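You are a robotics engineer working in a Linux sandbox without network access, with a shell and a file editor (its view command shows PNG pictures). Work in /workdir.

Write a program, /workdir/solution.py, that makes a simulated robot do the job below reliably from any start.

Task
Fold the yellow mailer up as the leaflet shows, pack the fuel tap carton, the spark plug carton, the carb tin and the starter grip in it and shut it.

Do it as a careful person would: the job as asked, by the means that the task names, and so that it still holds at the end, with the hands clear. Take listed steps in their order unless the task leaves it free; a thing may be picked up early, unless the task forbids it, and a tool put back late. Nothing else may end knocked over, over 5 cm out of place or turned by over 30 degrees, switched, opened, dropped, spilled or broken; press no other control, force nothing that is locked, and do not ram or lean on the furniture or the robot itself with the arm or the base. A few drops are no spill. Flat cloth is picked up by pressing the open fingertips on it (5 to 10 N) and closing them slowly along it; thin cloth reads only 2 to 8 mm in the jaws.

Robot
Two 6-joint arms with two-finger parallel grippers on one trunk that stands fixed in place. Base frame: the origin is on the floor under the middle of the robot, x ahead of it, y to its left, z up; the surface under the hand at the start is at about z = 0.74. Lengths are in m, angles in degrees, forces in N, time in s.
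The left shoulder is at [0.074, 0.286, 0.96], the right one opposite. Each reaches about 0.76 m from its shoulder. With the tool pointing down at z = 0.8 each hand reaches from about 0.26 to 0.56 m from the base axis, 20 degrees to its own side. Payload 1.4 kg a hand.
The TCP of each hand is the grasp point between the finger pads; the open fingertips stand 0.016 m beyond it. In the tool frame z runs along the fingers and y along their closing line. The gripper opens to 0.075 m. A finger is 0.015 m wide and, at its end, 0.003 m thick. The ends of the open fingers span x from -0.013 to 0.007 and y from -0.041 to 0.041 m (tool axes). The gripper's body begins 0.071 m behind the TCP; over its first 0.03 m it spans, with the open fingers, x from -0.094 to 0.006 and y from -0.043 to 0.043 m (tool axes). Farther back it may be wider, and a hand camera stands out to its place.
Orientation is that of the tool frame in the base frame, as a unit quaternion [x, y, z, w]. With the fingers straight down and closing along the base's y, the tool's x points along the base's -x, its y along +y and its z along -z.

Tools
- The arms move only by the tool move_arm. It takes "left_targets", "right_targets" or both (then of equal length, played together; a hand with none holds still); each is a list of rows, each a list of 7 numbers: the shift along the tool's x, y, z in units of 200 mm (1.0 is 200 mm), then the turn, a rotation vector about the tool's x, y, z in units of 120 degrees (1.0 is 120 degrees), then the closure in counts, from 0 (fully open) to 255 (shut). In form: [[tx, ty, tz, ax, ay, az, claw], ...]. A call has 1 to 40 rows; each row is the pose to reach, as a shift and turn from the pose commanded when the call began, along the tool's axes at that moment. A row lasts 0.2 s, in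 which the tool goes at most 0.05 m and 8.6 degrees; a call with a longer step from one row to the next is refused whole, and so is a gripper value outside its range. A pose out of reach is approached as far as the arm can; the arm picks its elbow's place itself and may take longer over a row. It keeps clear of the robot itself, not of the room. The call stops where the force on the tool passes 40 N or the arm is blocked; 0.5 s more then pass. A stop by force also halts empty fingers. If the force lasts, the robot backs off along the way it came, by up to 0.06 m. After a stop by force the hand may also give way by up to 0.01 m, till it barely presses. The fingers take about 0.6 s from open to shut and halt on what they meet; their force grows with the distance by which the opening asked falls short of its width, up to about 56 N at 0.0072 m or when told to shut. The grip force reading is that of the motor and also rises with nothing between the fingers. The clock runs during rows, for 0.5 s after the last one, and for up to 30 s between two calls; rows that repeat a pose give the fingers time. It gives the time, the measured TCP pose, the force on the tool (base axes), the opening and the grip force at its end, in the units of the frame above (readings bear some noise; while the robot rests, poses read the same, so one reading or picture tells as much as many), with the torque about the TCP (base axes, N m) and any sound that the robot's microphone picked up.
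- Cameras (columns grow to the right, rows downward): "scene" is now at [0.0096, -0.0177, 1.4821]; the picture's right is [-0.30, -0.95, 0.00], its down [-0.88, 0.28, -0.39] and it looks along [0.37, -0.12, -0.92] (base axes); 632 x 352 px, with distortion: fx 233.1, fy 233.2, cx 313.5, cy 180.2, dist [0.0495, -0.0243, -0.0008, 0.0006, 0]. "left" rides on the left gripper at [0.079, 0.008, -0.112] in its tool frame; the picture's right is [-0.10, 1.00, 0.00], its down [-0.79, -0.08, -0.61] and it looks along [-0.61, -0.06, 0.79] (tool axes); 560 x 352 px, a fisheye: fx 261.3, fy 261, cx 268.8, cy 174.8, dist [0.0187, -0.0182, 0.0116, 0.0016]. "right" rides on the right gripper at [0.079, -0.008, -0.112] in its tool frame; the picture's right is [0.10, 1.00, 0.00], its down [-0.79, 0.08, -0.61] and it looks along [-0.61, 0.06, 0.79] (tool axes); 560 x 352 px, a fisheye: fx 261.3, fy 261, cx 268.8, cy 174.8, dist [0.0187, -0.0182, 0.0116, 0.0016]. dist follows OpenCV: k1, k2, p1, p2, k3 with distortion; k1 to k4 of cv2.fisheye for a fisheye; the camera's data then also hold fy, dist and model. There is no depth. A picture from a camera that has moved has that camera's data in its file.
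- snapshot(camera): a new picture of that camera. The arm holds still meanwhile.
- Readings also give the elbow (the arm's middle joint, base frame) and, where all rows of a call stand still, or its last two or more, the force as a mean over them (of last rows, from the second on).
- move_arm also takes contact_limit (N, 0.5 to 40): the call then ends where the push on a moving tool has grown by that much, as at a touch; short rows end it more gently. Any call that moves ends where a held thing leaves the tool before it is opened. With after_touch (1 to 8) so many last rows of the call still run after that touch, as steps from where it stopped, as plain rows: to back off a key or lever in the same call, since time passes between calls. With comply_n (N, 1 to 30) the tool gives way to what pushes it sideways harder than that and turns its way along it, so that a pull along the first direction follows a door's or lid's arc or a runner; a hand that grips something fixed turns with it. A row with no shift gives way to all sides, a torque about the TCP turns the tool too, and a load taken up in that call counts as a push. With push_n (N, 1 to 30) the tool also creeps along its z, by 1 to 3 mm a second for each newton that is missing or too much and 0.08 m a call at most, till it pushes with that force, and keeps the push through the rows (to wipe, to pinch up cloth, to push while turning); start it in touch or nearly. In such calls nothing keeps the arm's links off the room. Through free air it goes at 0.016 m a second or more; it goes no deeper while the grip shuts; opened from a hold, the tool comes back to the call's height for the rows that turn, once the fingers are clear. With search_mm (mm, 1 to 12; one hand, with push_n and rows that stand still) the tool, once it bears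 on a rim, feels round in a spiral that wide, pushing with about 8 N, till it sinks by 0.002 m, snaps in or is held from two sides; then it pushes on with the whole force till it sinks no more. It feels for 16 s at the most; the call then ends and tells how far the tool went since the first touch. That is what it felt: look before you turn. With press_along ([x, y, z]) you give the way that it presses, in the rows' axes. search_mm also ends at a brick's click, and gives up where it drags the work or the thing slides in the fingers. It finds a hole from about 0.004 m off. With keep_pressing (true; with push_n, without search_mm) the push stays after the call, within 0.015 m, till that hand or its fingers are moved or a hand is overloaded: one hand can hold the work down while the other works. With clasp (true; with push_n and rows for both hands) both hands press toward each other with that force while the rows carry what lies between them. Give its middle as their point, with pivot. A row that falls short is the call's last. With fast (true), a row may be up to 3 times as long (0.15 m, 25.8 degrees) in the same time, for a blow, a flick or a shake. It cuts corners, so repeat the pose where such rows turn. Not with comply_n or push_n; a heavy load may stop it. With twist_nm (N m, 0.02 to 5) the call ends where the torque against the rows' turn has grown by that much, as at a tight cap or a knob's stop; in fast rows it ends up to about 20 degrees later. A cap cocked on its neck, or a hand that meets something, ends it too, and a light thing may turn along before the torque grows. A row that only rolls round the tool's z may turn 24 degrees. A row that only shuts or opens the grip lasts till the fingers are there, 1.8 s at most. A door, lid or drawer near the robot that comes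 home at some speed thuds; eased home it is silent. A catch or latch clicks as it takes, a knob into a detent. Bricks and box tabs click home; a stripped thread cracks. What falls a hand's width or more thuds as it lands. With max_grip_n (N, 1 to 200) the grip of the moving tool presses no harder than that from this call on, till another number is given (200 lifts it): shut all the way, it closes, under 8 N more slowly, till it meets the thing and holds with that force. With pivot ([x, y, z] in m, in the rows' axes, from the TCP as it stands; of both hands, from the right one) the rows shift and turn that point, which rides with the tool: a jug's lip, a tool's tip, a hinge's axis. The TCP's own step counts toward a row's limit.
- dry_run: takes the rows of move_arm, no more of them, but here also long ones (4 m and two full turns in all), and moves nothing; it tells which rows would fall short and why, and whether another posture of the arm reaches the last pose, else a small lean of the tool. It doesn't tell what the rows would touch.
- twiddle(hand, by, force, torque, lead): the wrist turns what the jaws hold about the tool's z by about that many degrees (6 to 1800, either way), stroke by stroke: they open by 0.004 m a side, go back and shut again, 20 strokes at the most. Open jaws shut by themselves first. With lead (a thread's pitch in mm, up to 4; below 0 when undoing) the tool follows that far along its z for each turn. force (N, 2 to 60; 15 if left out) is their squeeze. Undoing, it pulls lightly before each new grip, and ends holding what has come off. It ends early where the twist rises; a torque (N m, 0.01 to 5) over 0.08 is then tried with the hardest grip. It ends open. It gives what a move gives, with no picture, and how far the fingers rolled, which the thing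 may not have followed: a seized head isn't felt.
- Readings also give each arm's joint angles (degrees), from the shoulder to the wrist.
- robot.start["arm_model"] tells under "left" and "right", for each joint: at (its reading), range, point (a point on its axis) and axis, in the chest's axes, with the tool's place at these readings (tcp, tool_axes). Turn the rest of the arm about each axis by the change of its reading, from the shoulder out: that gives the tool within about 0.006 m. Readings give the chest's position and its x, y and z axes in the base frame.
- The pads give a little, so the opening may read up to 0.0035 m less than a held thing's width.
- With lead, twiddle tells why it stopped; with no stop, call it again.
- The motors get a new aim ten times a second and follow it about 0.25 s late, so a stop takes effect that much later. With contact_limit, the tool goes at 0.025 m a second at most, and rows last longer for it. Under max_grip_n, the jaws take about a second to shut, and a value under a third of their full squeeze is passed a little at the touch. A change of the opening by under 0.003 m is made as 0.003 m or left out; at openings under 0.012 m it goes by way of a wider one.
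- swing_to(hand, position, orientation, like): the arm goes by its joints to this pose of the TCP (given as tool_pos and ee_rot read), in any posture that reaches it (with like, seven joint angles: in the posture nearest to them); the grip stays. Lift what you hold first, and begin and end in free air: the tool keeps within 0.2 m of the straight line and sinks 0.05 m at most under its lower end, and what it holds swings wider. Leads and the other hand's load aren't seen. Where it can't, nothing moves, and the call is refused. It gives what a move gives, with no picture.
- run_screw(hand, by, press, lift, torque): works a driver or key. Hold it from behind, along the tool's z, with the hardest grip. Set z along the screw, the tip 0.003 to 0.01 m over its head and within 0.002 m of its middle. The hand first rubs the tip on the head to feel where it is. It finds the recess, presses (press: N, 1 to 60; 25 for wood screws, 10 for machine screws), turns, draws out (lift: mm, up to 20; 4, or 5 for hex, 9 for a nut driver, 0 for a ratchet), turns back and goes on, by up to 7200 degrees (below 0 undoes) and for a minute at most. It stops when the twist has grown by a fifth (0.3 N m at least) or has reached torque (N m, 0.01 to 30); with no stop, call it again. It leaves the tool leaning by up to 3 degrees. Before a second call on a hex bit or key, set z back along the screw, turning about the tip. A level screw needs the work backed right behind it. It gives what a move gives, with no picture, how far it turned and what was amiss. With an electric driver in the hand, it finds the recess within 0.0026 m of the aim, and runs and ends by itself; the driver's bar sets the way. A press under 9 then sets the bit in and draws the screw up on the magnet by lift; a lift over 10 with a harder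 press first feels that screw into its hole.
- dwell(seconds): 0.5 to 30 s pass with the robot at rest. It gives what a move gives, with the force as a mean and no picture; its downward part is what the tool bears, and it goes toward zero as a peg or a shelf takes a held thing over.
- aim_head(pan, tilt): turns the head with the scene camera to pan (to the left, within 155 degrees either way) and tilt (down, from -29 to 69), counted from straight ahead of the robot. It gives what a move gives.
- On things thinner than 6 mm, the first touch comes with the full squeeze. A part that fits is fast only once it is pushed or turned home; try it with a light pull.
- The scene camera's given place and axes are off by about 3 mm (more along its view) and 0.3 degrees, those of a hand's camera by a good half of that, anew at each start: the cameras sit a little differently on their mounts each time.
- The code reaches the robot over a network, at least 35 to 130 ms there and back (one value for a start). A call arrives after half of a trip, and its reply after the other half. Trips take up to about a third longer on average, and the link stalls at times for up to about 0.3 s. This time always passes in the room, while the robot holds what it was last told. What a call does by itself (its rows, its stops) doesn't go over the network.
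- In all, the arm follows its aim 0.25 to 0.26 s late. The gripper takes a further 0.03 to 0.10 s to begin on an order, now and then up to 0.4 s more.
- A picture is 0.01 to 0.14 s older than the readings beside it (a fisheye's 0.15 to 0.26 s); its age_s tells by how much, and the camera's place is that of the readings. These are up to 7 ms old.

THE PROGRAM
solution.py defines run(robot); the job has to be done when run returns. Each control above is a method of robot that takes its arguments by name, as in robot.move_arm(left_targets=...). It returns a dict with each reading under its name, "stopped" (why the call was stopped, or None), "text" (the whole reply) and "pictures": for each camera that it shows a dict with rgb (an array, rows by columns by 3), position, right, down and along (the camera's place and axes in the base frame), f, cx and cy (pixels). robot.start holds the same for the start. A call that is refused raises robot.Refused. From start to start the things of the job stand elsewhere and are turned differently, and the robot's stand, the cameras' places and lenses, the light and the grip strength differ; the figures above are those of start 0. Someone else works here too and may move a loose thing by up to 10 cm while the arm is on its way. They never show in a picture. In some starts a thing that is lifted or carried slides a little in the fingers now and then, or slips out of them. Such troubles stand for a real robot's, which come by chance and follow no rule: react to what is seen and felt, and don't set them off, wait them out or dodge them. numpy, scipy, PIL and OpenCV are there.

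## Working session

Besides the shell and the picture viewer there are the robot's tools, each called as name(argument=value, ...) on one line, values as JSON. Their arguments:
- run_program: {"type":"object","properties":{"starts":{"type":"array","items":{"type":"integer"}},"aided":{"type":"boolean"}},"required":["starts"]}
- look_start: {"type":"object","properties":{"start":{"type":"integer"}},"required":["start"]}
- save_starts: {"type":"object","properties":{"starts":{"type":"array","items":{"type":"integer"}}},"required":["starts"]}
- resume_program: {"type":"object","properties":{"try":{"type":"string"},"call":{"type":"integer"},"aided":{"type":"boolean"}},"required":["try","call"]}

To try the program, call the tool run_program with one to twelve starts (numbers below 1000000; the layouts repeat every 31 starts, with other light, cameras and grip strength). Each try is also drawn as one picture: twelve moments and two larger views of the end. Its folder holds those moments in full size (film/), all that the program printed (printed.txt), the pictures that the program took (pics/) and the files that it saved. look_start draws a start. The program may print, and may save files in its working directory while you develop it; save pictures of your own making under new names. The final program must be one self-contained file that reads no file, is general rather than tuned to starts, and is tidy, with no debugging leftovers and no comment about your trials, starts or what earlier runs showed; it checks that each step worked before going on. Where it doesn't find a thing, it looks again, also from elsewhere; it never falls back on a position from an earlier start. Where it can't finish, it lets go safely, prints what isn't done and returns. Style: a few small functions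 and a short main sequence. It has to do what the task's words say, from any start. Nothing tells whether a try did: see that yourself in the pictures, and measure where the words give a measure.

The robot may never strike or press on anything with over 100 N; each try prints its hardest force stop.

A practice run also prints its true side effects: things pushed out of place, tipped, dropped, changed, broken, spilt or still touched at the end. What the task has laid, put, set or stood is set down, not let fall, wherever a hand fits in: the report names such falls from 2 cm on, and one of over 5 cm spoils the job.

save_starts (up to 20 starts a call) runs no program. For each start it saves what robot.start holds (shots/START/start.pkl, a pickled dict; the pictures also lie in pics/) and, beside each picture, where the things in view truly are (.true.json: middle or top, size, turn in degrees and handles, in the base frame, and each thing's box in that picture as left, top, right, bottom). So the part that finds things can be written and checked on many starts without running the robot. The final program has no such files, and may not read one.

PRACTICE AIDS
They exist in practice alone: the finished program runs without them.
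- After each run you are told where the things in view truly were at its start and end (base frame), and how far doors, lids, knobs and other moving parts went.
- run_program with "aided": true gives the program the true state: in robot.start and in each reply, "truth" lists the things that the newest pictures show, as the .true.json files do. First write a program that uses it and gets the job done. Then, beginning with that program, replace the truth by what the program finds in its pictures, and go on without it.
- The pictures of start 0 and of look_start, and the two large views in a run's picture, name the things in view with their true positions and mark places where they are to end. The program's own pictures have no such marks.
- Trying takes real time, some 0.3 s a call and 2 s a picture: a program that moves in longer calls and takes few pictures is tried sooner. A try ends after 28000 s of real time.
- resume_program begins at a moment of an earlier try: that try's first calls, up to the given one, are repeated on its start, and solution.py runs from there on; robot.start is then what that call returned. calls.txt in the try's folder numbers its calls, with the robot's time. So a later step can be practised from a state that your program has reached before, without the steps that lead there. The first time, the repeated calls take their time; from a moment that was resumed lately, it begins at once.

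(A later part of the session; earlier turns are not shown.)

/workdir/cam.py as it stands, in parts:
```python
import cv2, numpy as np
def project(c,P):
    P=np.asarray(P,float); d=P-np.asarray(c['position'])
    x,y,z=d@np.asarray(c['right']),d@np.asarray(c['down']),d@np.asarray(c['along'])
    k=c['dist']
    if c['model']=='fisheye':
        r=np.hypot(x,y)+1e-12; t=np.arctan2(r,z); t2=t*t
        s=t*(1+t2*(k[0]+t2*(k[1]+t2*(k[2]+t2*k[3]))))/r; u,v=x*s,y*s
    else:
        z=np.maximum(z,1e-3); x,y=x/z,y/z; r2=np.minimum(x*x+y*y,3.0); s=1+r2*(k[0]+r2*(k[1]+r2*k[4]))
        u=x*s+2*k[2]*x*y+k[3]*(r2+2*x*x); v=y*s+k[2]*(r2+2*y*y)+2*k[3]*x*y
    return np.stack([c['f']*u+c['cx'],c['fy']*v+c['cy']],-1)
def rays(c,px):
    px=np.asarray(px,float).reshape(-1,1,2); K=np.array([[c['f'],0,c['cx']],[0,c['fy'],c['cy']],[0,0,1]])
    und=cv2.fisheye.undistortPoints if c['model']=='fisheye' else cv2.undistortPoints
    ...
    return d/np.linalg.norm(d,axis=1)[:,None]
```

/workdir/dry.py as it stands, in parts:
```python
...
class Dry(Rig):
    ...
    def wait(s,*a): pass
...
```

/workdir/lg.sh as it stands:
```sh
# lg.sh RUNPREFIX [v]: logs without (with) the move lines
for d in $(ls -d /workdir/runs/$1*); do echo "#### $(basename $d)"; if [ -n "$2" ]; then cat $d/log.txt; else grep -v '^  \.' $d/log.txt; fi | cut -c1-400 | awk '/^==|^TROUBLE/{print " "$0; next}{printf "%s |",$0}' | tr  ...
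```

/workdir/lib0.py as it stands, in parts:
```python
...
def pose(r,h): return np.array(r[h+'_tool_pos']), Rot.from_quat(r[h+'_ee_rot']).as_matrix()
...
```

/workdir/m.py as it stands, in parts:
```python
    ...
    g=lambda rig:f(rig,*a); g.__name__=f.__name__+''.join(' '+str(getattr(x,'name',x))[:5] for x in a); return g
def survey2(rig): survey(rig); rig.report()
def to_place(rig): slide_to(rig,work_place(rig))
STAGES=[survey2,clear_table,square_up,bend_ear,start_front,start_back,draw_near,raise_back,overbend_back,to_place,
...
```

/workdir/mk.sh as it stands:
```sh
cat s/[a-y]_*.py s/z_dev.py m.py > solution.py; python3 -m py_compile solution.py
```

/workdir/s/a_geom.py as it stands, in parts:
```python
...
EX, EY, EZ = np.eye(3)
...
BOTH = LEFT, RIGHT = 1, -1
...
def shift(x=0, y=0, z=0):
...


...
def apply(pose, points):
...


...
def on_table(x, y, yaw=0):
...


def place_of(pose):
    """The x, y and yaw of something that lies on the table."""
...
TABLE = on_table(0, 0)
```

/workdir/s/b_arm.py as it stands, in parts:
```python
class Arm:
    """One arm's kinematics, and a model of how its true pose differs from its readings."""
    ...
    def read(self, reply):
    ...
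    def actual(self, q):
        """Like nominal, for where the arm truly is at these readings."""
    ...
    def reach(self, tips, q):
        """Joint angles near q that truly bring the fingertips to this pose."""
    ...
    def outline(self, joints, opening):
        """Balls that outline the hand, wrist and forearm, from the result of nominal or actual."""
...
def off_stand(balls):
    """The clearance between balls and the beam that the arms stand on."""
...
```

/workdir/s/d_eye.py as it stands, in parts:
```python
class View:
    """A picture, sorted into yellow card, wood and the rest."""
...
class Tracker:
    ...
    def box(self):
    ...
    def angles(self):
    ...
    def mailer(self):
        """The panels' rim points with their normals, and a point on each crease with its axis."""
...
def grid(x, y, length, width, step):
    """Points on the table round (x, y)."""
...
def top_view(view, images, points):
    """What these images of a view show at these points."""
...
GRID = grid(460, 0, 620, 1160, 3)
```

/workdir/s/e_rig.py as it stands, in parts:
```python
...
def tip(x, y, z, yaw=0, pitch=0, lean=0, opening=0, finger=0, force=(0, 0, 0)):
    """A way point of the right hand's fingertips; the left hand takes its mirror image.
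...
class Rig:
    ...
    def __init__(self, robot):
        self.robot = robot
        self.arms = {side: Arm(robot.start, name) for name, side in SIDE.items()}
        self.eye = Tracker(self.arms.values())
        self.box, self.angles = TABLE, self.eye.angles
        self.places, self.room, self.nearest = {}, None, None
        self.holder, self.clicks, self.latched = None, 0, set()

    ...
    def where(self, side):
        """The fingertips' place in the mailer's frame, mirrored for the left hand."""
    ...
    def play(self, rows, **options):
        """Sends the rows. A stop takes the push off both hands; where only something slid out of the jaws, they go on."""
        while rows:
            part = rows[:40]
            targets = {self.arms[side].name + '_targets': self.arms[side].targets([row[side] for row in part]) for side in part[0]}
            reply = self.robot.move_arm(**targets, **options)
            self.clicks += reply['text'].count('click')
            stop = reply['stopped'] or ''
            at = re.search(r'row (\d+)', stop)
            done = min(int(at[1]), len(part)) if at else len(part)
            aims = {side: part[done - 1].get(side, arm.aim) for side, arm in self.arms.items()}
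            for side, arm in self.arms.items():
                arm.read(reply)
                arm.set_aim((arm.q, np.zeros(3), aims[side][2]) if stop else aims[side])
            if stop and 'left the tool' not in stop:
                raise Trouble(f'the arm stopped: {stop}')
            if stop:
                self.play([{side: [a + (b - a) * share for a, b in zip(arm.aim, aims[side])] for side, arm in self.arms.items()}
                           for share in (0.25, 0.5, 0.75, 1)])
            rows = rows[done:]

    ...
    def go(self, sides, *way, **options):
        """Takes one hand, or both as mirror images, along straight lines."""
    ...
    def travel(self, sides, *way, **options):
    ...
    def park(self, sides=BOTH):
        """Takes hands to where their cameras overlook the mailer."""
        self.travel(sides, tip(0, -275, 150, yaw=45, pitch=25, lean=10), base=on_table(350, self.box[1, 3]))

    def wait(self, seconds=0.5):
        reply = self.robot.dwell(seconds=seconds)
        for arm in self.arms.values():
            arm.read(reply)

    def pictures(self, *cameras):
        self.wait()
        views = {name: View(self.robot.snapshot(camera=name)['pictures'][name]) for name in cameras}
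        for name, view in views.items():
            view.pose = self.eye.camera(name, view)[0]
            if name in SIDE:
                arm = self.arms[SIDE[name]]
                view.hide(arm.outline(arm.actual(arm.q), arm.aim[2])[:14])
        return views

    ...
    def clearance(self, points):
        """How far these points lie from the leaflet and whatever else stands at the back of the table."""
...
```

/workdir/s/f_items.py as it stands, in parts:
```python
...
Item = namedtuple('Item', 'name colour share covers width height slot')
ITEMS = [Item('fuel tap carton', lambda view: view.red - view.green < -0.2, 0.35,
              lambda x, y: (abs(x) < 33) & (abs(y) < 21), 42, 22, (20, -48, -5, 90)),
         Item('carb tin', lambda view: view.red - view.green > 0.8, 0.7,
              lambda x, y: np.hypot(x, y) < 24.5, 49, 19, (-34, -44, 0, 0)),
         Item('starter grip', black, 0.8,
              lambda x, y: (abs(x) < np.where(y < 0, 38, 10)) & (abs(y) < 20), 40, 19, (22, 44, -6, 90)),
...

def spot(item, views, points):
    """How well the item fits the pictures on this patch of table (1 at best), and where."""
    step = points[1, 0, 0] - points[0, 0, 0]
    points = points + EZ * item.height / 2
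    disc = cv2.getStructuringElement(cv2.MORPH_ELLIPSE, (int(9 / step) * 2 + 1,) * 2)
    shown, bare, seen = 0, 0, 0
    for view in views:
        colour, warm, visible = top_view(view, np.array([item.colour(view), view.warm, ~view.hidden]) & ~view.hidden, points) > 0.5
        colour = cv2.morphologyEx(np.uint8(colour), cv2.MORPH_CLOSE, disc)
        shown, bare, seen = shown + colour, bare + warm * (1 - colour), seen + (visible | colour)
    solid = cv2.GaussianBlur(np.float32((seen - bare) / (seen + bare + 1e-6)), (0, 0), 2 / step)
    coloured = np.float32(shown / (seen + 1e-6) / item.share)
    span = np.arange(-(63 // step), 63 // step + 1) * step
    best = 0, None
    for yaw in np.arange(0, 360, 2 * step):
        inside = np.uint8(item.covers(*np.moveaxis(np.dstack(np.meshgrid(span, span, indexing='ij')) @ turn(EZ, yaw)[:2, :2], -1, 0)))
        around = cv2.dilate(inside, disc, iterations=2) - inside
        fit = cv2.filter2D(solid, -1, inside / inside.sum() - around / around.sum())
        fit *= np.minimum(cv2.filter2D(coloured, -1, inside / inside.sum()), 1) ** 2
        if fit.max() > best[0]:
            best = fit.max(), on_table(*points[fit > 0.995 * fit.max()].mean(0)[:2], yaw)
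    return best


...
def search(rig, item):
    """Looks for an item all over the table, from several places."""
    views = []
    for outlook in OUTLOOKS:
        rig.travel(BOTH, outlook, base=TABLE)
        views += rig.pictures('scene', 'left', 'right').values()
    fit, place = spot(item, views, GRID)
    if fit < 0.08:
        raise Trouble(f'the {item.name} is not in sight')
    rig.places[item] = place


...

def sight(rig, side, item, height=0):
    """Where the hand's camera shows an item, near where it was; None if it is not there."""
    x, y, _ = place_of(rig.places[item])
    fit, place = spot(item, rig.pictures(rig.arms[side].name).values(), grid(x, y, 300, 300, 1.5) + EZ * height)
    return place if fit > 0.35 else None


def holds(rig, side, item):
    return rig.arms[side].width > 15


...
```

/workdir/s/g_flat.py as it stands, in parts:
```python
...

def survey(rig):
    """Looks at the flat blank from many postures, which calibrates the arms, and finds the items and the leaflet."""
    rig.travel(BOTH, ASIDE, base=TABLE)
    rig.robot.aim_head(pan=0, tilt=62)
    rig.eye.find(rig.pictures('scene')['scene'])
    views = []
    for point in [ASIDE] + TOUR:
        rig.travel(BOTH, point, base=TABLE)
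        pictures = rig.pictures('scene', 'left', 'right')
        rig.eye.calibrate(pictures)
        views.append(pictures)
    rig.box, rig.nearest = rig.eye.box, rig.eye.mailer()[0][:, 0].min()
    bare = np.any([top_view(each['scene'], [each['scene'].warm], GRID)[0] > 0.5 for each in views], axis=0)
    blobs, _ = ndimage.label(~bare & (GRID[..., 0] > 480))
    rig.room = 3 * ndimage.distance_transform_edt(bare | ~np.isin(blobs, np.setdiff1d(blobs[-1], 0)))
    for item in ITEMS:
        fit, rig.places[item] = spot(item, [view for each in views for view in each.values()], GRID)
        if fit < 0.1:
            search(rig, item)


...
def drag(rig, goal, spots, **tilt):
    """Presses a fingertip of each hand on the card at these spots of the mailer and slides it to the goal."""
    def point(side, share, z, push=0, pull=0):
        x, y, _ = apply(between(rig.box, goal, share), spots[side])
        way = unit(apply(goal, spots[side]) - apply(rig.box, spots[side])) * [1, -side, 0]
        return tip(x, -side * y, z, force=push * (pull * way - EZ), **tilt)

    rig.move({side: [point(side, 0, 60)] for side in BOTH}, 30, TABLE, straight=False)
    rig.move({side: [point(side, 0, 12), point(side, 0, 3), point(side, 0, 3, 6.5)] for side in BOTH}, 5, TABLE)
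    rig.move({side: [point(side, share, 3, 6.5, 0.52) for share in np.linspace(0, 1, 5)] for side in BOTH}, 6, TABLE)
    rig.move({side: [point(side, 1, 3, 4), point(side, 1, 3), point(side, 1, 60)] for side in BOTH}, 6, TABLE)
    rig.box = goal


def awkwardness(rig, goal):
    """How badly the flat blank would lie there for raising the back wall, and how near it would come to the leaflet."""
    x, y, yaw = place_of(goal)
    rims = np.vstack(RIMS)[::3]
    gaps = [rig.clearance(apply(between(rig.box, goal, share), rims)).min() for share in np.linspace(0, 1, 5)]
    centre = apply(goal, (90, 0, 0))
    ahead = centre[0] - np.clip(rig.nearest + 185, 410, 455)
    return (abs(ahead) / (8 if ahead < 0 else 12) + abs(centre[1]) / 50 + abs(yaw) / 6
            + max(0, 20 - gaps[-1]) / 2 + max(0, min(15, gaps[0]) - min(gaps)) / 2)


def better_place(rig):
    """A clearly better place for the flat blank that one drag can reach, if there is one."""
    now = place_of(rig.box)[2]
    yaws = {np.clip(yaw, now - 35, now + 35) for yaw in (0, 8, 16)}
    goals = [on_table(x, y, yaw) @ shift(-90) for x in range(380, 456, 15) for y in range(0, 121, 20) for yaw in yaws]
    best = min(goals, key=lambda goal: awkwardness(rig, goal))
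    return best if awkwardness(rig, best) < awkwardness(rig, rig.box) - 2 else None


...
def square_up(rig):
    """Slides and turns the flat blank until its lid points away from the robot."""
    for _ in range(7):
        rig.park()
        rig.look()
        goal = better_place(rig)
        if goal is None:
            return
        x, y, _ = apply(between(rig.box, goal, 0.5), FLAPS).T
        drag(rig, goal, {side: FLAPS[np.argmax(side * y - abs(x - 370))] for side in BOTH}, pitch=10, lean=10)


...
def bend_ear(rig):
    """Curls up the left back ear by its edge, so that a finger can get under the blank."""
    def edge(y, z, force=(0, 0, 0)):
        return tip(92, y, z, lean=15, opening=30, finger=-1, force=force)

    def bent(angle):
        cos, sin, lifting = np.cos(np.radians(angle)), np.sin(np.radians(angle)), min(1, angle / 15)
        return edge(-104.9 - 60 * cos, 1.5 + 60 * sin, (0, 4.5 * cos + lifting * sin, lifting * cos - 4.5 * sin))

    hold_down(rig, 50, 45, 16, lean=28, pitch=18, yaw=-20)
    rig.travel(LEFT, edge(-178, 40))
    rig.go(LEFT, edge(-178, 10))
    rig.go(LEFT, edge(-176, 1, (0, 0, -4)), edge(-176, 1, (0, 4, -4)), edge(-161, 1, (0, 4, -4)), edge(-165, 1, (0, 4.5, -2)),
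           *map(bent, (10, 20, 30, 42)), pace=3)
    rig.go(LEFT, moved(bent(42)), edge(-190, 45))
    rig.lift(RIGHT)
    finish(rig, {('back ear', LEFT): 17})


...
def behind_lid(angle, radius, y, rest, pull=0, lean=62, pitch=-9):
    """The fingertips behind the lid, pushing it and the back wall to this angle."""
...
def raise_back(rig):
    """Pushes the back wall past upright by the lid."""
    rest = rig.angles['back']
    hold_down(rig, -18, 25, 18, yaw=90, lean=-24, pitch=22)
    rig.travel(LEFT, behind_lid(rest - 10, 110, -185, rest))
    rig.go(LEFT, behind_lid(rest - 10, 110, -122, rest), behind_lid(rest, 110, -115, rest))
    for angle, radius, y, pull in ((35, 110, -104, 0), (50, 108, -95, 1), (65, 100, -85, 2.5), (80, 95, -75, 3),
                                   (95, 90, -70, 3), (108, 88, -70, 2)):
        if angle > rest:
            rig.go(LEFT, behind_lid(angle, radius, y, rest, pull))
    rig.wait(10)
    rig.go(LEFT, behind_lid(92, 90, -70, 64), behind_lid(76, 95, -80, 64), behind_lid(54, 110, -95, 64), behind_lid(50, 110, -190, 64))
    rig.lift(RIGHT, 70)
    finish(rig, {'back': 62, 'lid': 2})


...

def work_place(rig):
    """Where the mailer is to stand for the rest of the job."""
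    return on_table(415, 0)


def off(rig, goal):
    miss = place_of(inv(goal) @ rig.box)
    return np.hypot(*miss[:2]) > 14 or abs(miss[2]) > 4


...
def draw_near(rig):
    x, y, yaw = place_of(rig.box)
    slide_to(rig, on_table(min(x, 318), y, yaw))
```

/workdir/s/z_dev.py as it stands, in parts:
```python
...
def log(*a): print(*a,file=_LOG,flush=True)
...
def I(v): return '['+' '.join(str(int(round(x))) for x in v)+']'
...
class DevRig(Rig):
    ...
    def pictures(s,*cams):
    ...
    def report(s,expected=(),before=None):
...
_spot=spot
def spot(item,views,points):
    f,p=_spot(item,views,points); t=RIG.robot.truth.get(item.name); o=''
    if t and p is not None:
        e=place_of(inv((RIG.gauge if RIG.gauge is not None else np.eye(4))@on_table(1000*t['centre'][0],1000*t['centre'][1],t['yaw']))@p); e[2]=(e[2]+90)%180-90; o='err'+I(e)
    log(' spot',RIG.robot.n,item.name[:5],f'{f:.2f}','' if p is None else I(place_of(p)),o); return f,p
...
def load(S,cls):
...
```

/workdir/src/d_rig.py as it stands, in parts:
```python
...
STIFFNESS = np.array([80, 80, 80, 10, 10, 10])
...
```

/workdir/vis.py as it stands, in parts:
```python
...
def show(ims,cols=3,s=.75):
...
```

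```bash
cd /workdir; sh lg.sh 062; cat lk.py
```

```text
#### 062_start1
 spot 54 fuel 0.68 [426 -421 72] err[-2 2 2] | spot 54 carb 0.59 [672 -346 0] err[3 3 -90] | spot 54 start 0.69 [435 197 132] err[-3 1 0] | spot 54 spark 0.52 [564 248 66] err[-1 1 -1] |gauge [-2.3 1.2 -0.5] | look0 c54 [436 -120 28] err[0 0 0] mis0.02 | == 0 survey2 done c55 t48
 grasp (-1, (0, 42, 0)) | spot 58 carb 0.83 [683 -350 0] err[0 -12 -89] | grasp (-1, (0, 42, 0)) | spot 73 spark 0.83 [567 256 66] err[7 3 0] | spot 88 start 0.86 [435 196 132] err[-1 -1 1] | == 1 clear_table done c101 t126
 look1 c106 [436 -120 28] err[0 0 0] mis0.05 | look2 c115 [355 -26 5] err[-1 -1 0] mis0.04 | == 2 square_up done c116 t156
 look3 c128 [355 -26 5] err[-1 -2 0] mis0.04 LBe=9/10 | == 3 bend_ear done c129 t192
 TEXT 135 heard: thud, thud | look4 c144 [227 24 137] err[-173 -68 152] mis0.95 front=148 LBe=145 | == 4 start_front done c145 t247
 near 145 [115 7 265] | TEXT 146 as far as the arm can: row 13 (row 13: the arm would meet the robot's body; short by 0.005 m and 1.0 degrees) | near 146 [116 6 469] | TEXT 147 as far as the arm can: row 17 (row 17: the arm would meet the robot's body; short by 0.006 m and 1.0 degrees) |STOP 147 the left hand cannot reach [ 27. -17. 803.] ('[63 249 149]', array([-0.6, 0.2, -0.3]), 0.0) | TROUBLE the left hand cannot reach [ 27. -17. 803.]

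#### 062_start14
 spot 54 fuel 0.74 [387 -247 6] err[4 5 7] | spot 54 carb 0.67 [477 -256 0] err[7 1 -67] | spot 54 start 0.67 [426 422 -72] err[6 -1 -2] | spot 54 spark 0.62 [212 269 36] err[7 2 -1] |gauge [1.6 4.4 0.4] | look0 c54 [465 -13 88] err[0 0 0] mis0.01 | == 0 survey2 done c55 t44
 grasp (1, (0, -15, 0)) | spot 58 spark 0.50 [204 267 39] err[-1 2 2] | grasp (1, (0, -15, 0)) | spot 73 carb 0.88 [482 -259 0] err[1 -4 -67] | spot 88 fuel 0.85 [389 -247 177] err[3 1 -2] | == 1 clear_table done c101 t110
 look1 c106 [465 -13 88] err[0 0 0] mis0.03 | look2 c115 [383 20 63] err[0 1 0] mis0.02 | look3 c124 [347 -41 33] err[0 0 0] mis0.02 | look4 c133 [323 -9 5] err[1 1 0] mis0.02 | == 2 square_up done c134 t182
 look5 c146 [323 -8 5] err[0 0 0] mis0.02 LBe=11/12 | == 3 bend_ear done c147 t216
 TEXT 149 as far as the arm can: row 27 (row 27: the arm would meet the robot's body; short by 0.006 m and 1.0 degrees) | look6 c162 [324 -9 6] err[0 0 -1] mis0.02 front=31/30 LBe=21/21 | == 4 start_front done c163 t270
 look7 c177 [322 -10 6] err[1 0 0] mis0.04 back=24/24 lid=-2/-2 LBe=21/21 | == 5 start_back done c178 t313
 == 6 draw_near done c179 t314
 look8 c197 [323 -15 3] err[1 1 0] mis0.04 back=56/56 lid=0/1 LBe=16/16 Lw=7/8 | == 7 raise_back done c198 t362
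 look9 c218 [319 -15 4] err[0 1 0] mis0.01 back=85/86 lid=2/1 LBe=2/-3 RBe=-9/-10 | == 8 overbend_back done c219 t438
 look10 c230 [377 -4 -8] err[8 -1 2] mis0.05 back=80/78 RFe=8 | look11 c241 [383 2 -10] err[3 -1 0] mis0.03 | look12 c252 [382 3 -9] err[1 0 0] mis0.03 RFe=5 | == 9 to_place done c253 t501
 near 253 [273 0 196] | near 254 [273 -6 348] | near 255 [273 -4 333] | look13 c260 [398 4 -10] err[1 0 0] mis0.05 front=86/88 RFe=-0/0 | look14 c270 [396 4 -9] err[1 -1 -1] mis0.06 back=68/66 LBe=101 | == 10 fold_back_ear 1 done c271 t554
 look15 c280 [398 5 -9] err[3 1 0] mis0.07 LFe=90/100 | == 11 fold_front_ear 1 done c281 t584
 look16 c290 [398 4 -10] err[2 1 -1] mis0.03 front=98/92 LFe=91/100 LBe=99/93 | look17 c300 [398 4 -10] err[2 2 -1] mis0.04 front=99/92 back=76/72 LFe=92/100 RBe=45 | == 12 fold_back_ear -1 done c301 t640
 look18 c310 [400 3 -9] err[1 -1 -1] mis0.04 front=99/92 LFe=93/100 RFe=90/103 Rw=-6 | == 13 fold_front_ear -1 done c311 t668
 look19 c318 [413 10 -8] err[1 2 0] mis0.03 front=96/90 tuck=1 LFe=93/100 RFe=90/102 Ro=21/21 Rt=8/9 Ri=8/8 Rw=-3 | look20 c325 [415 7 -7] err[3 0 0] mis0.08 front=100/90 back=69/67 LFe=93/100 LBe=98/93 RFe=90/102 RBe=54 Ro=40 Rt=1/1 Ri=7/1 | == 14 raise_right_wall done c326 t699
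 look21 c347 [424 7 -9] err[-2 0 0] mis0.05 front=59/53 back=76/78 LFe=92/93 LBe=99 RFe=90/92 RBe=56/61 Ro=7/25 Rt=37/1 Ri=17/1 | == 15 roll_right_wall done c348 t756
 look22 c360 [421 7 -10] err[-2 1 0] mis0.05 front=58/53 back=66/65 lid=-0/0 Ro=10/26 Rt=32/1 Ri=11/1 | == 16 lean_lid_back done c361 t786
 look23 c370 [418 -6 -11] err[1 0 0] mis0.01 front=54/50 Lo=1/0 Lt=-2/-0 Li=1/0 RFe=91/76 Ro=10/28 Rt=26/1 | TROUBLE the finger is not under the side wall

#### 062_start17
 spot 54 fuel 0.68 [285 -478 12] err[-1 1 -1] | spot 54 carb 0.74 [336 -313 0] err[1 2 -36] | spot 54 start 0.71 [242 323 0] err[2 -1 1] | spot 54 spark 0.50 [240 227 -30] err[1 -1 5] |gauge [0.2 0.9 0.3] | look0 c54 [398 -44 57] err[0 0 0] mis0.01 | == 0 survey2 done c55 t49
 grasp (1, (0, -15, 0)) | spot 58 start 0.69 [232 236 -36] err[8 86 -35] | grasp (1, (0, -15, 0)) | spot 61 start 0.86 [241 322 0] err[0 1 1] | grasp (1, (0, -15, 0)) | spot 64 start 0.72 [232 235 -36] err[8 87 -35] | grasp (1, (0, -15, 0)) | spot 67 start 0.86 [241 322 0] err[0 0 1] | TROUBLE the starter grip could not be picked up

#### 062_start20
 spot 54 fuel 0.60 [422 -414 138] err[-1 -1 3] | spot 54 carb 0.40 [546 -283 0] err[-1 -3 -48] | spot 54 start 0.59 [579 200 -66] err[2 1 -4] | spot 54 spark 0.67 [304 288 96] err[0 2 0] |gauge [-0.9 1.3 -0.1] | look0 c54 [410 -60 1] err[0 0 0] mis0.01 | == 0 survey2 done c55 t47
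 spot 58 spark 0.83 [304 287 96] err[-3 2 0] | spot 73 carb 0.88 [553 -286 0] err[-3 5 -48] | spot 88 start 0.67 [588 200 -63] err[-3 -7 -1] | == 1 clear_table done c101 t120
 look1 c106 [411 -60 1] err[1 0 0] mis0.03 | look2 c115 [373 -14 0] err[0 0 0] mis0.03 | == 2 square_up done c116 t145
 look3 c128 [373 -14 0] err[1 0 0] mis0.02 LBe=12/13 | == 3 bend_ear done c129 t181
 look4 c144 [373 -17 -1] err[0 0 0] mis0.02 front=29/28 LBe=38/36 | == 4 start_front done c145 t236
 look5 c159 [372 -18 -1] err[0 0 1] mis0.04 back=23/23 lid=-1 LBe=38/36 | == 5 start_back done c160 t279
 look6 c171 [323 -19 -1] err[0 0 0] mis0.04 | == 6 draw_near done c172 t301
 look7 c190 [325 -22 -3] err[1 0 0] mis0.03 back=49/47 lid=-0/1 Lw=4/7 | == 7 raise_back done c191 t350
STOP 194 the left hand cannot reach [506. 162. 812.] ('[7 -280 150]', array([ 1.2, 0.2, -0.5]), 0.0) | TROUBLE the left hand cannot reach [506. 162. 812.]

"lk.py RUN look[:cam].. : the pictures of these looks with the fitted outline"
exec(open('vis.py').read())
d=sorted(glob.glob(f'runs/{sys.argv[1]}*'))[0]; P=pickle.load(open(d+'/pics.pkl','rb')); ims=[]; kw={}
for a in sys.argv[2:]:
    if '=' in a: k,v=a.split('='); kw[k]=eval(v); continue
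    i,_,c=a.partition(':'); p=P[int(i)]; tr=Tracker([]); tr.state[:]=p['state']
    for n,pic in p['pics'].items():
        if c and n[0] not in c: continue
        v=View({**pic,'rgb':cv2.imdecode(pic['rgb'],1)}); v.pose=p['poses'][n]; im=draw(tr,n,v); cv2.putText(im,f'{i}{n[0]}',(5,20),0,0.6,(255,0,0),2); ims.append(im)
show(ims,**kw)
```

```bash
cd /workdir; python3 top2.py $(seq 0 30); python3 -c "
import cv2; print(cv2.imread('v/a.png').shape)"
```

```text
(960, 1488, 3)
```

View /workdir/v/a.png

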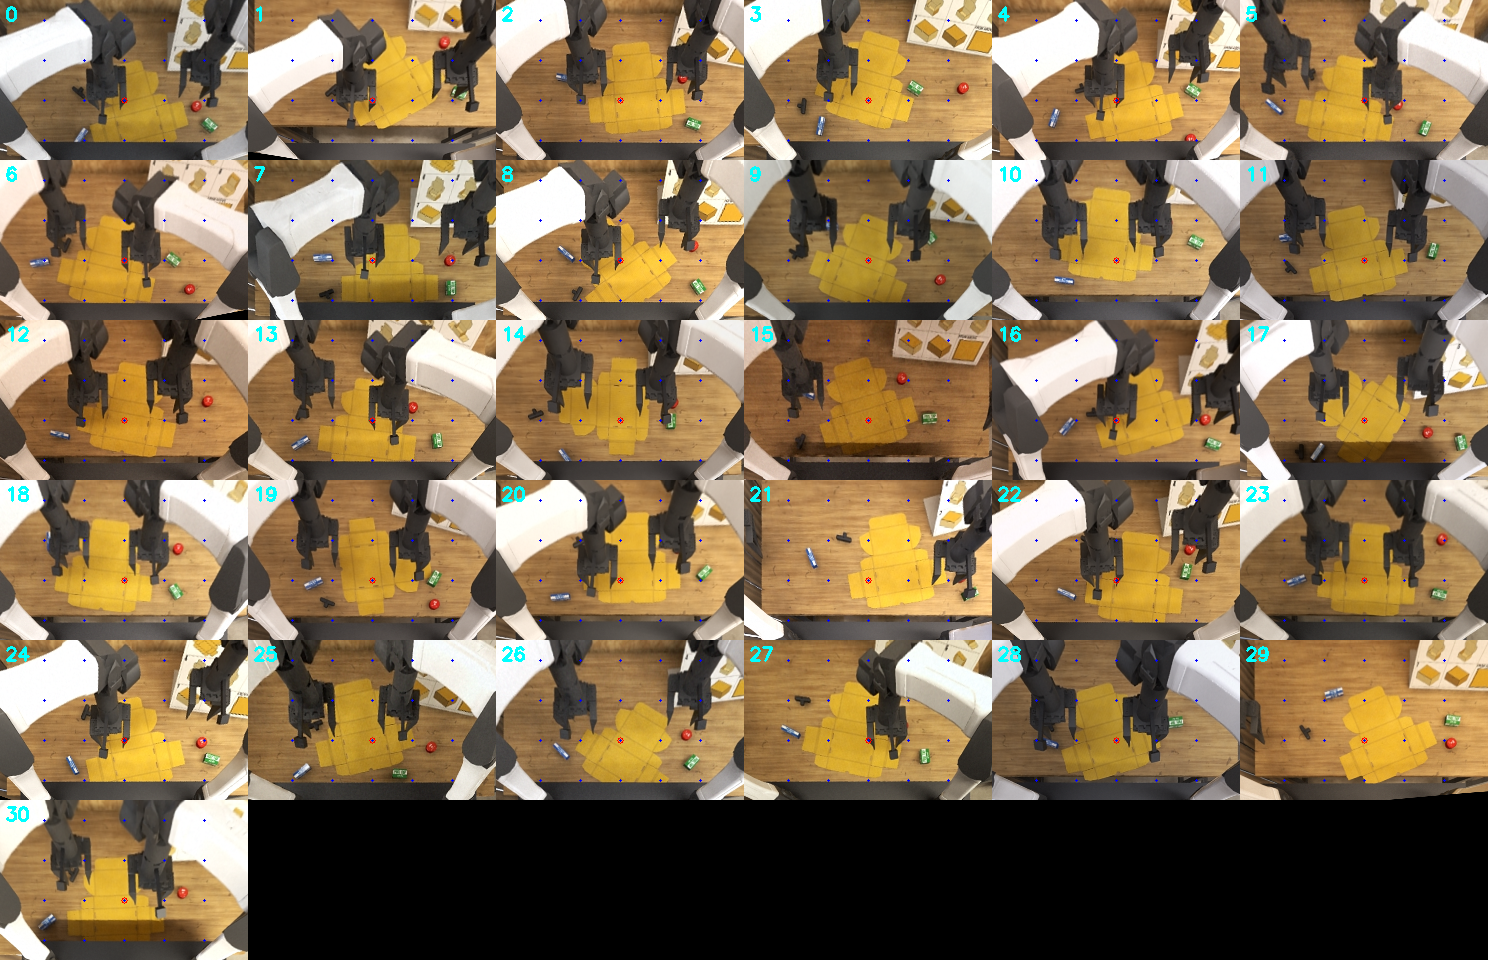

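```bash
cd /workdir; ls runs/060_start1 runs/062_start1 runs/062_start1/pics | head -40 | tr '\n' ' '; cat > t.py <<'E'
exec(open('vis.py').read())
G=grid(300,0,400,900,3); ims=[]
for s in range(31):
    st=pickle.load(open(f'shots/{s}/start.pkl','rb')); v=View(st['pictures']['scene'])
    w,r=top_view(v,[v.warm,v.red],G)
    rgb=top_view(v,list(v.picture['rgb'].transpose(2,0,1)),G).transpose(1,2,0)[...,::-1].astype(np.uint8)
    sh=(w>0.5).mean(1); x=G[:,0,0]
    k=np.flatnonzero((sh<0.5*np.median(sh[(x>300)&(x<400)]))&(x<340)); e=x[k.max()] if len(k) else 0
    print(s,e,end=' | ')
    if s in (1,10,12,15,17,21,22,25,28,29,30,9):
        im=rgb.copy(); im[(w<0.5)]=im[(w<0.5)]//2+np.uint8([100,0,0]); im[int((e-100)/3),::4]=(0,255,0); ims.append(im[::-1,::-1])
show(ims,4,1.2)
E
python3 t.py
```

```text
runs/060_start1: calls.txt film film.png log.txt pics pics.pkl printed.txt solution.py start.pkl states.pkl  runs/062_start1: calls.txt film film.png log.txt pics pics.pkl printed.txt solution.py st.pkl  runs/062_start1/pics: 000_left.json 000_left.png 000_right.json 000_right.png 000_scene.json 000_scene.png 005_scene.json 005_scene.png 008_scene.json 008_scene.png 009_left.json 009_left.png 010_right.json 010_right.png 013_scene.json 013_scene.png 0 193.0 | 1 256.0 | 2 187.0 | 3 193.0 | 4 190.0 | 5 190.0 | 6 181.0 | 7 187.0 | 8 187.0 | 9 187.0 | 10 217.0 | 11 217.0 | 12 187.0 | 13 190.0 | 14 193.0 | 15 208.0 | 16 190.0 | 17 187.0 | 18 214.0 | 19 202.0 | 20 208.0 | 21 208.0 | 22 187.0 | 23 214.0 | 24 190.0 | 25 187.0 | 26 190.0 | 27 190.0 | 28 217.0 | 29 187.0 | 30 193.0 | 
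```

View /workdir/v/a.png

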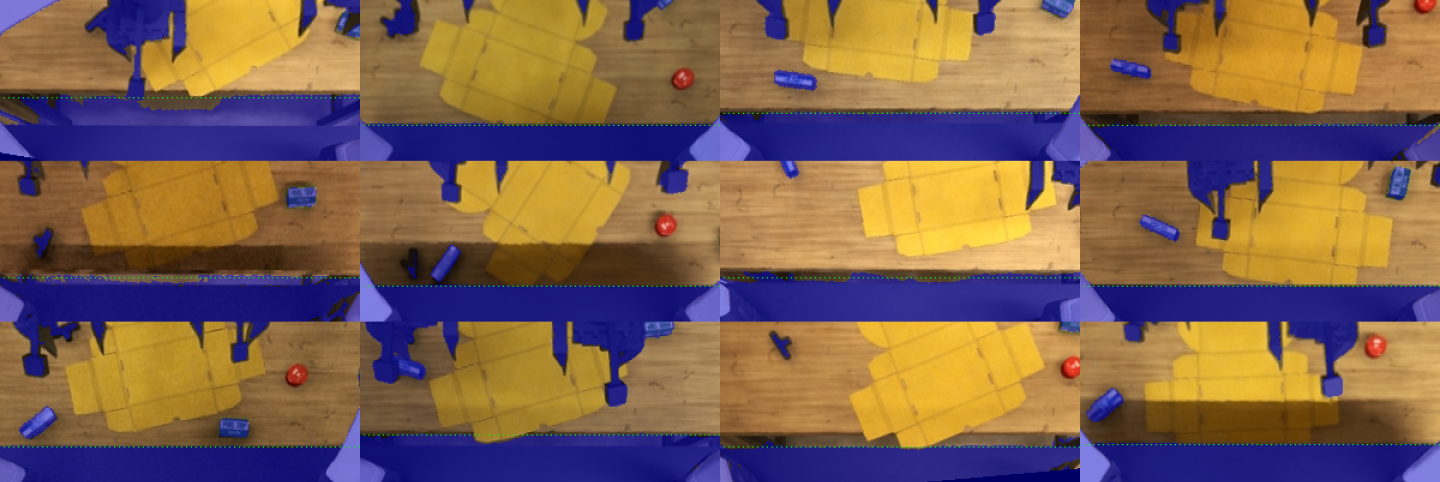

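```bash
cd /workdir; for s in 20 14; do sed -n '/== 6 /,/== 7 /p' runs/062_start$s/log.txt | tr -s ' ' | tr '\n' '|'; echo; done; sed -n '/== 7 /,/== 9 /p' runs/062_start14/log.txt | tr -s ' ' | tr '\n' '|'; cat > t.py <<'E'
exec(open('vis.py').read())
st=pickle.load(open('shots/20/start.pkl','rb')); a=Arm(st,'right')
for x in (300,380,450):
  for pitch in (10,0,-10,-20):
    p=tip(x,-195,3,pitch=pitch,lean=10)
    try: q=a.reach(TABLE@p.pose,a.MIDDLE*[0,1,1,1,1,0])
    except Trouble: print(x,pitch,'no'); continue
    tool,points,axes=a.actual(q); L=np.cross(axes,apply(tool,[0,0,16])-points)/1000; C=1000*L.T/a.STIFFNESS@L
    print(x,pitch,'xx %.1f xz %.1f zz %.1f yy %.1f yz %.1f'%(C[0,0],C[0,2],C[2,2],C[1,1],C[1,2]),I(q) if 0 else q.round(), round(off_stand(a.outline(a.actual(q),0))))
E
python3 t.py
```

```text
== 6 draw_near done c172 t301| . 174 R [-18 25 2] e [-5 0 -1] w 0| . 176 L [170 -115 39] e [-2 -8 -8] w 0| . 177 L [156 -104 66] e [-5 -9 -5] w 0| . 178 L [133 -95 87] e [-6 -8 -7] w 0| . 179 L [107 -85 93] e [-9 -4 -8] w 0| . 180 L [83 -75 96] e [-10 -3 -13] w 0| . 181 L [60 -70 92] e [11 -6 -10] w 0| . 182 L [41 -70 86] e [27 -6 -3] w 0| . 184 L [141 -190 82] e [0 1 2] w 0| . 185 R [-18 25 72] e [1 -1 -2] w 0| look7 c190 [325 -22 -3] err[1 0 0] mis0.03 back=49/47 lid=-0/1 Lw=4/7|== 7 raise_back done c191 t350|
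== 6 draw_near done c179 t314| . 181 R [-18 25 2] e [-2 -1 1] w 0| . 183 L [169 -115 41] e [-1 -7 -8] w 0| . 184 L [156 -104 65] e [-3 -7 -5] w 0| . 185 L [133 -95 87] e [-6 -6 -6] w 0| . 186 L [107 -85 93] e [-9 -4 -7] w 0| . 187 L [83 -75 96] e [-12 -4 -13] w 0| . 188 L [60 -70 92] e [6 -6 -10] w 0| . 189 L [41 -70 86] e [12 -5 -5] w 0| . 191 L [141 -190 82] e [1 1 1] w 0| . 192 R [-18 25 72] e [5 5 8] w 0| look8 c197 [323 -15 3] err[1 1 0] mis0.04 back=56/56 lid=0/1 LBe=16/16 Lw=7/8|== 7 raise_back done c198 t362|
== 7 raise_back done c198 t362| . 201 R [20 -183 2] e [6 4 -1] w 0| . 203 L [146 -65 111] e [1 -2 -3] w 0| . 204 L [83 -60 136] e [-5 0 -2] w 0| . 205 L [52 -50 125] e [-8 -2 -7] w 0| . 206 L [33 -40 109] e [-8 -4 -11] w 0| . 207 L [21 -30 91] e [-8 -7 -15] w 0| . 208 L [12 -15 73] e [0 -9 -14] w 0| . 209 L [7 -5 59] e [9 -6 -8] w 0| . 210 L [4 0 49] e [10 -10 -1] w 0| . 212 L [116 -190 122] e [0 1 2] w 0| . 213 R [20 -183 62] e [4 7 4] w 0| look9 c218 [319 -15 4] err[0 1 0] mis0.01 back=85/86 lid=2/1 LBe=2/-3 RBe=-9/-10|== 8 overbend_back done c219 t438| . 222 L [305 -180 3] e [2 -1 0] w 0| . 222 R [332 -209 3] e [6 3 -1] w 0| . 223 L [415 -195 3] e [9 0 0] w 0| . 223 R [415 -195 3] e [33 4 0] w 0| . 224 L [415 -195 60] e [-1 0 -3] w 0| . 224 R [415 -195 60] e [4 7 5] w 0| look10 c230 [377 -4 -8] err[8 -1 2] mis0.05 back=80/78 RFe=8| . 233 L [406 -189 3] e [1 -2 -1] w 0| . 233 R [349 -197 3] e [5 4 0] w 0| . 234 L [415 -195 3] e [4 -4 -1] w 0| . 234 R [415 -195 3] e [31 10 0] w 0| . 235 L [415 -195 60] e [-2 -1 -3] w 0| . 235 R [415 -195 60] e [2 6 5] w 0| look11 c241 [383 2 -10] err[3 -1 0] mis0.03| . 244 L [416 -194 3] e [0 -2 -1] w 0| . 244 R [349 -190 3] e [5 5 0] w 0| . 245 L [415 -195 3] e [-5 -6 -1] w 0| . 245 R [415 -195 3] e [29 9 -1] w 0| . 246 L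 [415 -195 60] e [-1 -1 -3] w 0| . 246 R [415 -195 60] e [2 7 4] w 0| look12 c252 [382 3 -9] err[1 0 0] mis0.03 RFe=5|== 9 to_place done c253 t501|300 10 xx 9.6 xz 1.6 zz 1.2 yy 4.6 yz 1.1 [ 16.  19. 141.   7.  83.  18.] 13
300 0 xx 9.3 xz 0.3 zz 1.2 yy 4.5 yz 0.9 [ 14.  26. 130.  21.  80.  15.] 37
300 -10 xx 8.6 xz -0.9 zz 1.6 yy 4.4 yz 0.7 [ 13.  35. 119.  34.  78.  12.] 66
300 -20 xx 7.5 xz -1.8 zz 2.4 yy 4.3 yz 0.5 [ 13.  44. 107.  47.  76.   9.] 96
380 10 xx 9.5 xz 1.9 zz 1.8 yy 4.9 yz 1.1 [ 12.  31. 121.  16.  83.  14.] 93
380 0 xx 9.2 xz 0.6 zz 1.8 yy 4.9 yz 0.9 [ 11.  38. 108.  32.  80.  12.] 116
380 -10 xx 8.4 xz -0.6 zz 2.2 yy 4.8 yz 0.7 [11. 47. 95. 47. 78.  9.] 143
380 -20 xx 7.2 xz -1.5 zz 3.0 yy 4.8 yz 0.5 [10. 57. 79. 62. 77.  7.] 172
450 10 xx 9.3 xz 2.2 zz 2.5 yy 5.5 yz 1.0 [ 10.  42. 101.  26.  82.  12.] 163
450 0 xx 8.9 xz 0.9 zz 2.5 yy 5.4 yz 0.9 [10. 50. 85. 43. 80. 10.] 185
450 -10 xx 7.9 xz -0.3 zz 2.9 yy 5.4 yz 0.7 [ 9. 61. 66. 61. 79.  7.] 212
450 -20 xx 6.6 xz -1.3 zz 3.7 yy 5.4 yz 0.6 [ 9. 77. 39. 83. 78.  5.] 241
```

```bash
cd /workdir
cat > ed.py <<'E'
def sub(f,*pairs):
    f='/workdir/'+(f if '.' in f else __import__('glob').glob('/workdir/s/'+f+'_*')[0][9:]); s=open(f).read()
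    for a,b in zip(pairs[::2],pairs[1::2]):
        assert s.count(a)==1,(s.count(a),a); s=s.replace(a,b)
    open(f,'w').write(s)
def fn(f,name,new):
    "replaces a top-level function"
    import re
    f=__import__('glob').glob('/workdir/s/'+f+'_*')[0]; s=open(f).read()
    m=re.search(r'^def '+name+r'\(.*?(?=\n\n\n|\n?\Z)',s,re.S|re.M); assert m,name
    open(f,'w').write(s[:m.start()]+new.strip('\n')+s[m.end():] if new else s[:m.start()]+s[m.end()+3:])
E
cat > t.py <<'E'
from ed import *
sub('e',"self.places, self.room, self.nearest = {}, None, None","self.places, self.room, self.edge, self.adrift = {}, None, None, set()",
"""            stop = reply['stopped'] or ''
""","""            if 'as far as the arm can' in reply['text']:
                self.adrift.update(part[0])
            stop = reply['stopped'] or ''
""",
"""base=on_table(350, self.box[1, 3]))
""","""base=on_table(350, self.box[1, 3]))
        for side in self.adrift.intersection(np.ravel(sides)):
            self.anchor(side)

    def anchor(self, side):
        \"\"\"Sends a hand to its way point outright. Rows are relative, so one that fell short has left it off.\"\"\"
        arm = self.arms[side]
        arm.read(self.robot.swing_to(hand=arm.name, position=(arm.command[:3, 3] / 1000).tolist(),
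                                     orientation=Rotation.from_matrix(arm.command[:3, :3]).as_quat().tolist()))
        self.adrift.discard(side)

    def insist(self, side):
        \"\"\"Sends a hand on by as much as it trails its way point.\"\"\"
        aim = self.aim(side)
        self.go(side, aim._replace(pose=shift(*np.clip(aim.pose[:3, 3] - self.where(side), -25, 25)) @ aim.pose), pace=4)
""")
sub('g',"""    rig.box, rig.nearest = rig.eye.box, rig.eye.mailer()[0][:, 0].min()
""","""    rig.box, rig.edge = rig.eye.box, min(table_edge(views[0]['scene']), rig.eye.mailer()[0][:, 0].min() + 40)
""",
"def survey(rig):",'''def table_edge(view):
    """How near to the robot the table is plainly seen."""
    strip = grid(270, 0, 260, 500, 3)
    light = np.median(top_view(view, [view.red * view.warm], strip)[0], axis=1)
    return strip[light < light[-10:].mean() - 0.4, 0, 0].max(initial=180)


def survey(rig):''',
"""    centre = apply(goal, (90, 0, 0))
    ahead = centre[0] - np.clip(rig.nearest + 185, 410, 455)
    return (abs(ahead) / (8 if ahead < 0 else 12) + abs(centre[1]) / 50 + abs(yaw) / 6
""","""    ahead = apply(goal, (-82, 20, 0))[0] - max(262, rig.edge + 30)
    return (abs(ahead) / (4 if ahead < 0 else 15) + abs(apply(goal, (90, 0, 0))[1]) / 50 + abs(yaw) / 6
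""",
"    x, y, yaw = place_of(goal)\n    rims","    yaw = place_of(goal)[2]\n    rims",
"range(380, 456, 15)","range(405, 496, 10)",
"point(side, 0, 3, 6.5)]","point(side, 0, 3, 8.5)]","point(side, share, 3, 6.5, 0.52)","point(side, share, 3, 8.5, 0.45)",
"for side in BOTH}, pitch=10, lean=10)","for side in BOTH}, pitch=5, lean=10)",
"""           *map(bent, (10, 20, 30, 42)), pace=3)
""","""           *map(bent, (10, 20, 30, 42)), pace=3)
    rig.wait(2)
""",
"""    rig.wait(10)
    rig.go(LEFT, behind_lid(92""","""    rig.insist(LEFT)
    rig.wait(10)
    rig.go(LEFT, behind_lid(92""",
"""    rest = rig.angles['back']
    rig.travel(RIGHT, tip(0, -210""","""    rest = max(58, rig.angles['back'])
    rig.travel(RIGHT, tip(0, -210""",
"min(x, 318), y, yaw","max(318, rig.edge + 45), y, yaw",
"np.hypot(*miss[:2]) > 14 or","abs(miss[0]) > 10 or abs(miss[1]) > 15 or",
)
fn('g','work_place','''
def work_place(rig):
    """Where the mailer is to stand for the rest of the job: straight ahead, or as far to the left as the leaflet asks."""
    places = [on_table(418, y) for y in range(0, 71, 10)]
    return next((at for at in places if rig.clearance(apply(at, [(140, -200, 0), (140, -100, 0)])).min() > 45), places[-1])
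''')
fn('f','sight','''
def sight(rig, side, item, height=0):
    """Where the hand's camera shows an item, near where it was; None if it is not there."""
    x, y, _ = place_of(rig.places[item])
    views = rig.pictures(rig.arms[side].name).values()
    for size in (180, 330):
        fit, place = spot(item, views, grid(x, y, size, size, 1.5) + EZ * height, rig.places)
        if fit > 0.35:
            return place
''')
sub('f','def spot(item, views, points):','def spot(item, views, points, places):',
'''where."""
    step =''','''where. The others' places are left out."""
    step =''',
"""    span = np.arange""","""    free = np.prod([np.linalg.norm(points[..., :2] - at[:2, 3], axis=2) > 25 for other, at in places.items() if other is not item], axis=0)
    span = np.arange""",
"        fit *= np.minimum(","        fit *= free * np.minimum(",
"spot(item, views, GRID)","spot(item, views, GRID, rig.places)")
sub('g',"for view in each.values()], GRID)","for view in each.values()], GRID, rig.places)")
sub('f',"""ITEMS = [Item('fuel""","""ITEMS = [Item('fuel""")
sub('z',"def spot(item,views,points):\n    f,p=_spot(item,views,points)","def spot(item,views,points,places):\n    f,p=_spot(item,views,points,places)")
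sub('m.py',"survey(rig); rig.report()","survey(rig); rig.report(); log('edge',rig.edge,'work',I(place_of(work_place(rig))))")
E
python3 t.py; cat > t.py <<'E'
exec(open('vis.py').read())
for s in range(31):
    st=pickle.load(open(f'shots/{s}/start.pkl','rb')); print(s,table_edge(View(st['pictures']['scene'])),end=' | ')
E
python3 t.py; sh mk.sh
```

```text
0 191.0 | 1 272.0 | 2 191.0 | 3 194.0 | 4 194.0 | 5 194.0 | 6 185.0 | 7 203.0 | 8 191.0 | 9 197.0 | 10 227.0 | 11 227.0 | 12 221.0 | 13 194.0 | 14 197.0 | 15 287.0 | 16 191.0 | 17 296.0 | 18 227.0 | 19 221.0 | 20 230.0 | 21 227.0 | 22 191.0 | 23 230.0 | 24 194.0 | 25 224.0 | 26 191.0 | 27 194.0 | 28 224.0 | 29 221.0 | 30 299.0 | 
```

```bash
cd /workdir; cat > t.py <<'E'
from ed import *
sub('g',"    for item in ITEMS:\n        fit,","    for item in sorted(ITEMS, key=lambda item: item.colour is black):\n        fit,")
E
python3 t.py; sh mk.sh
```

```text
(no output)
```

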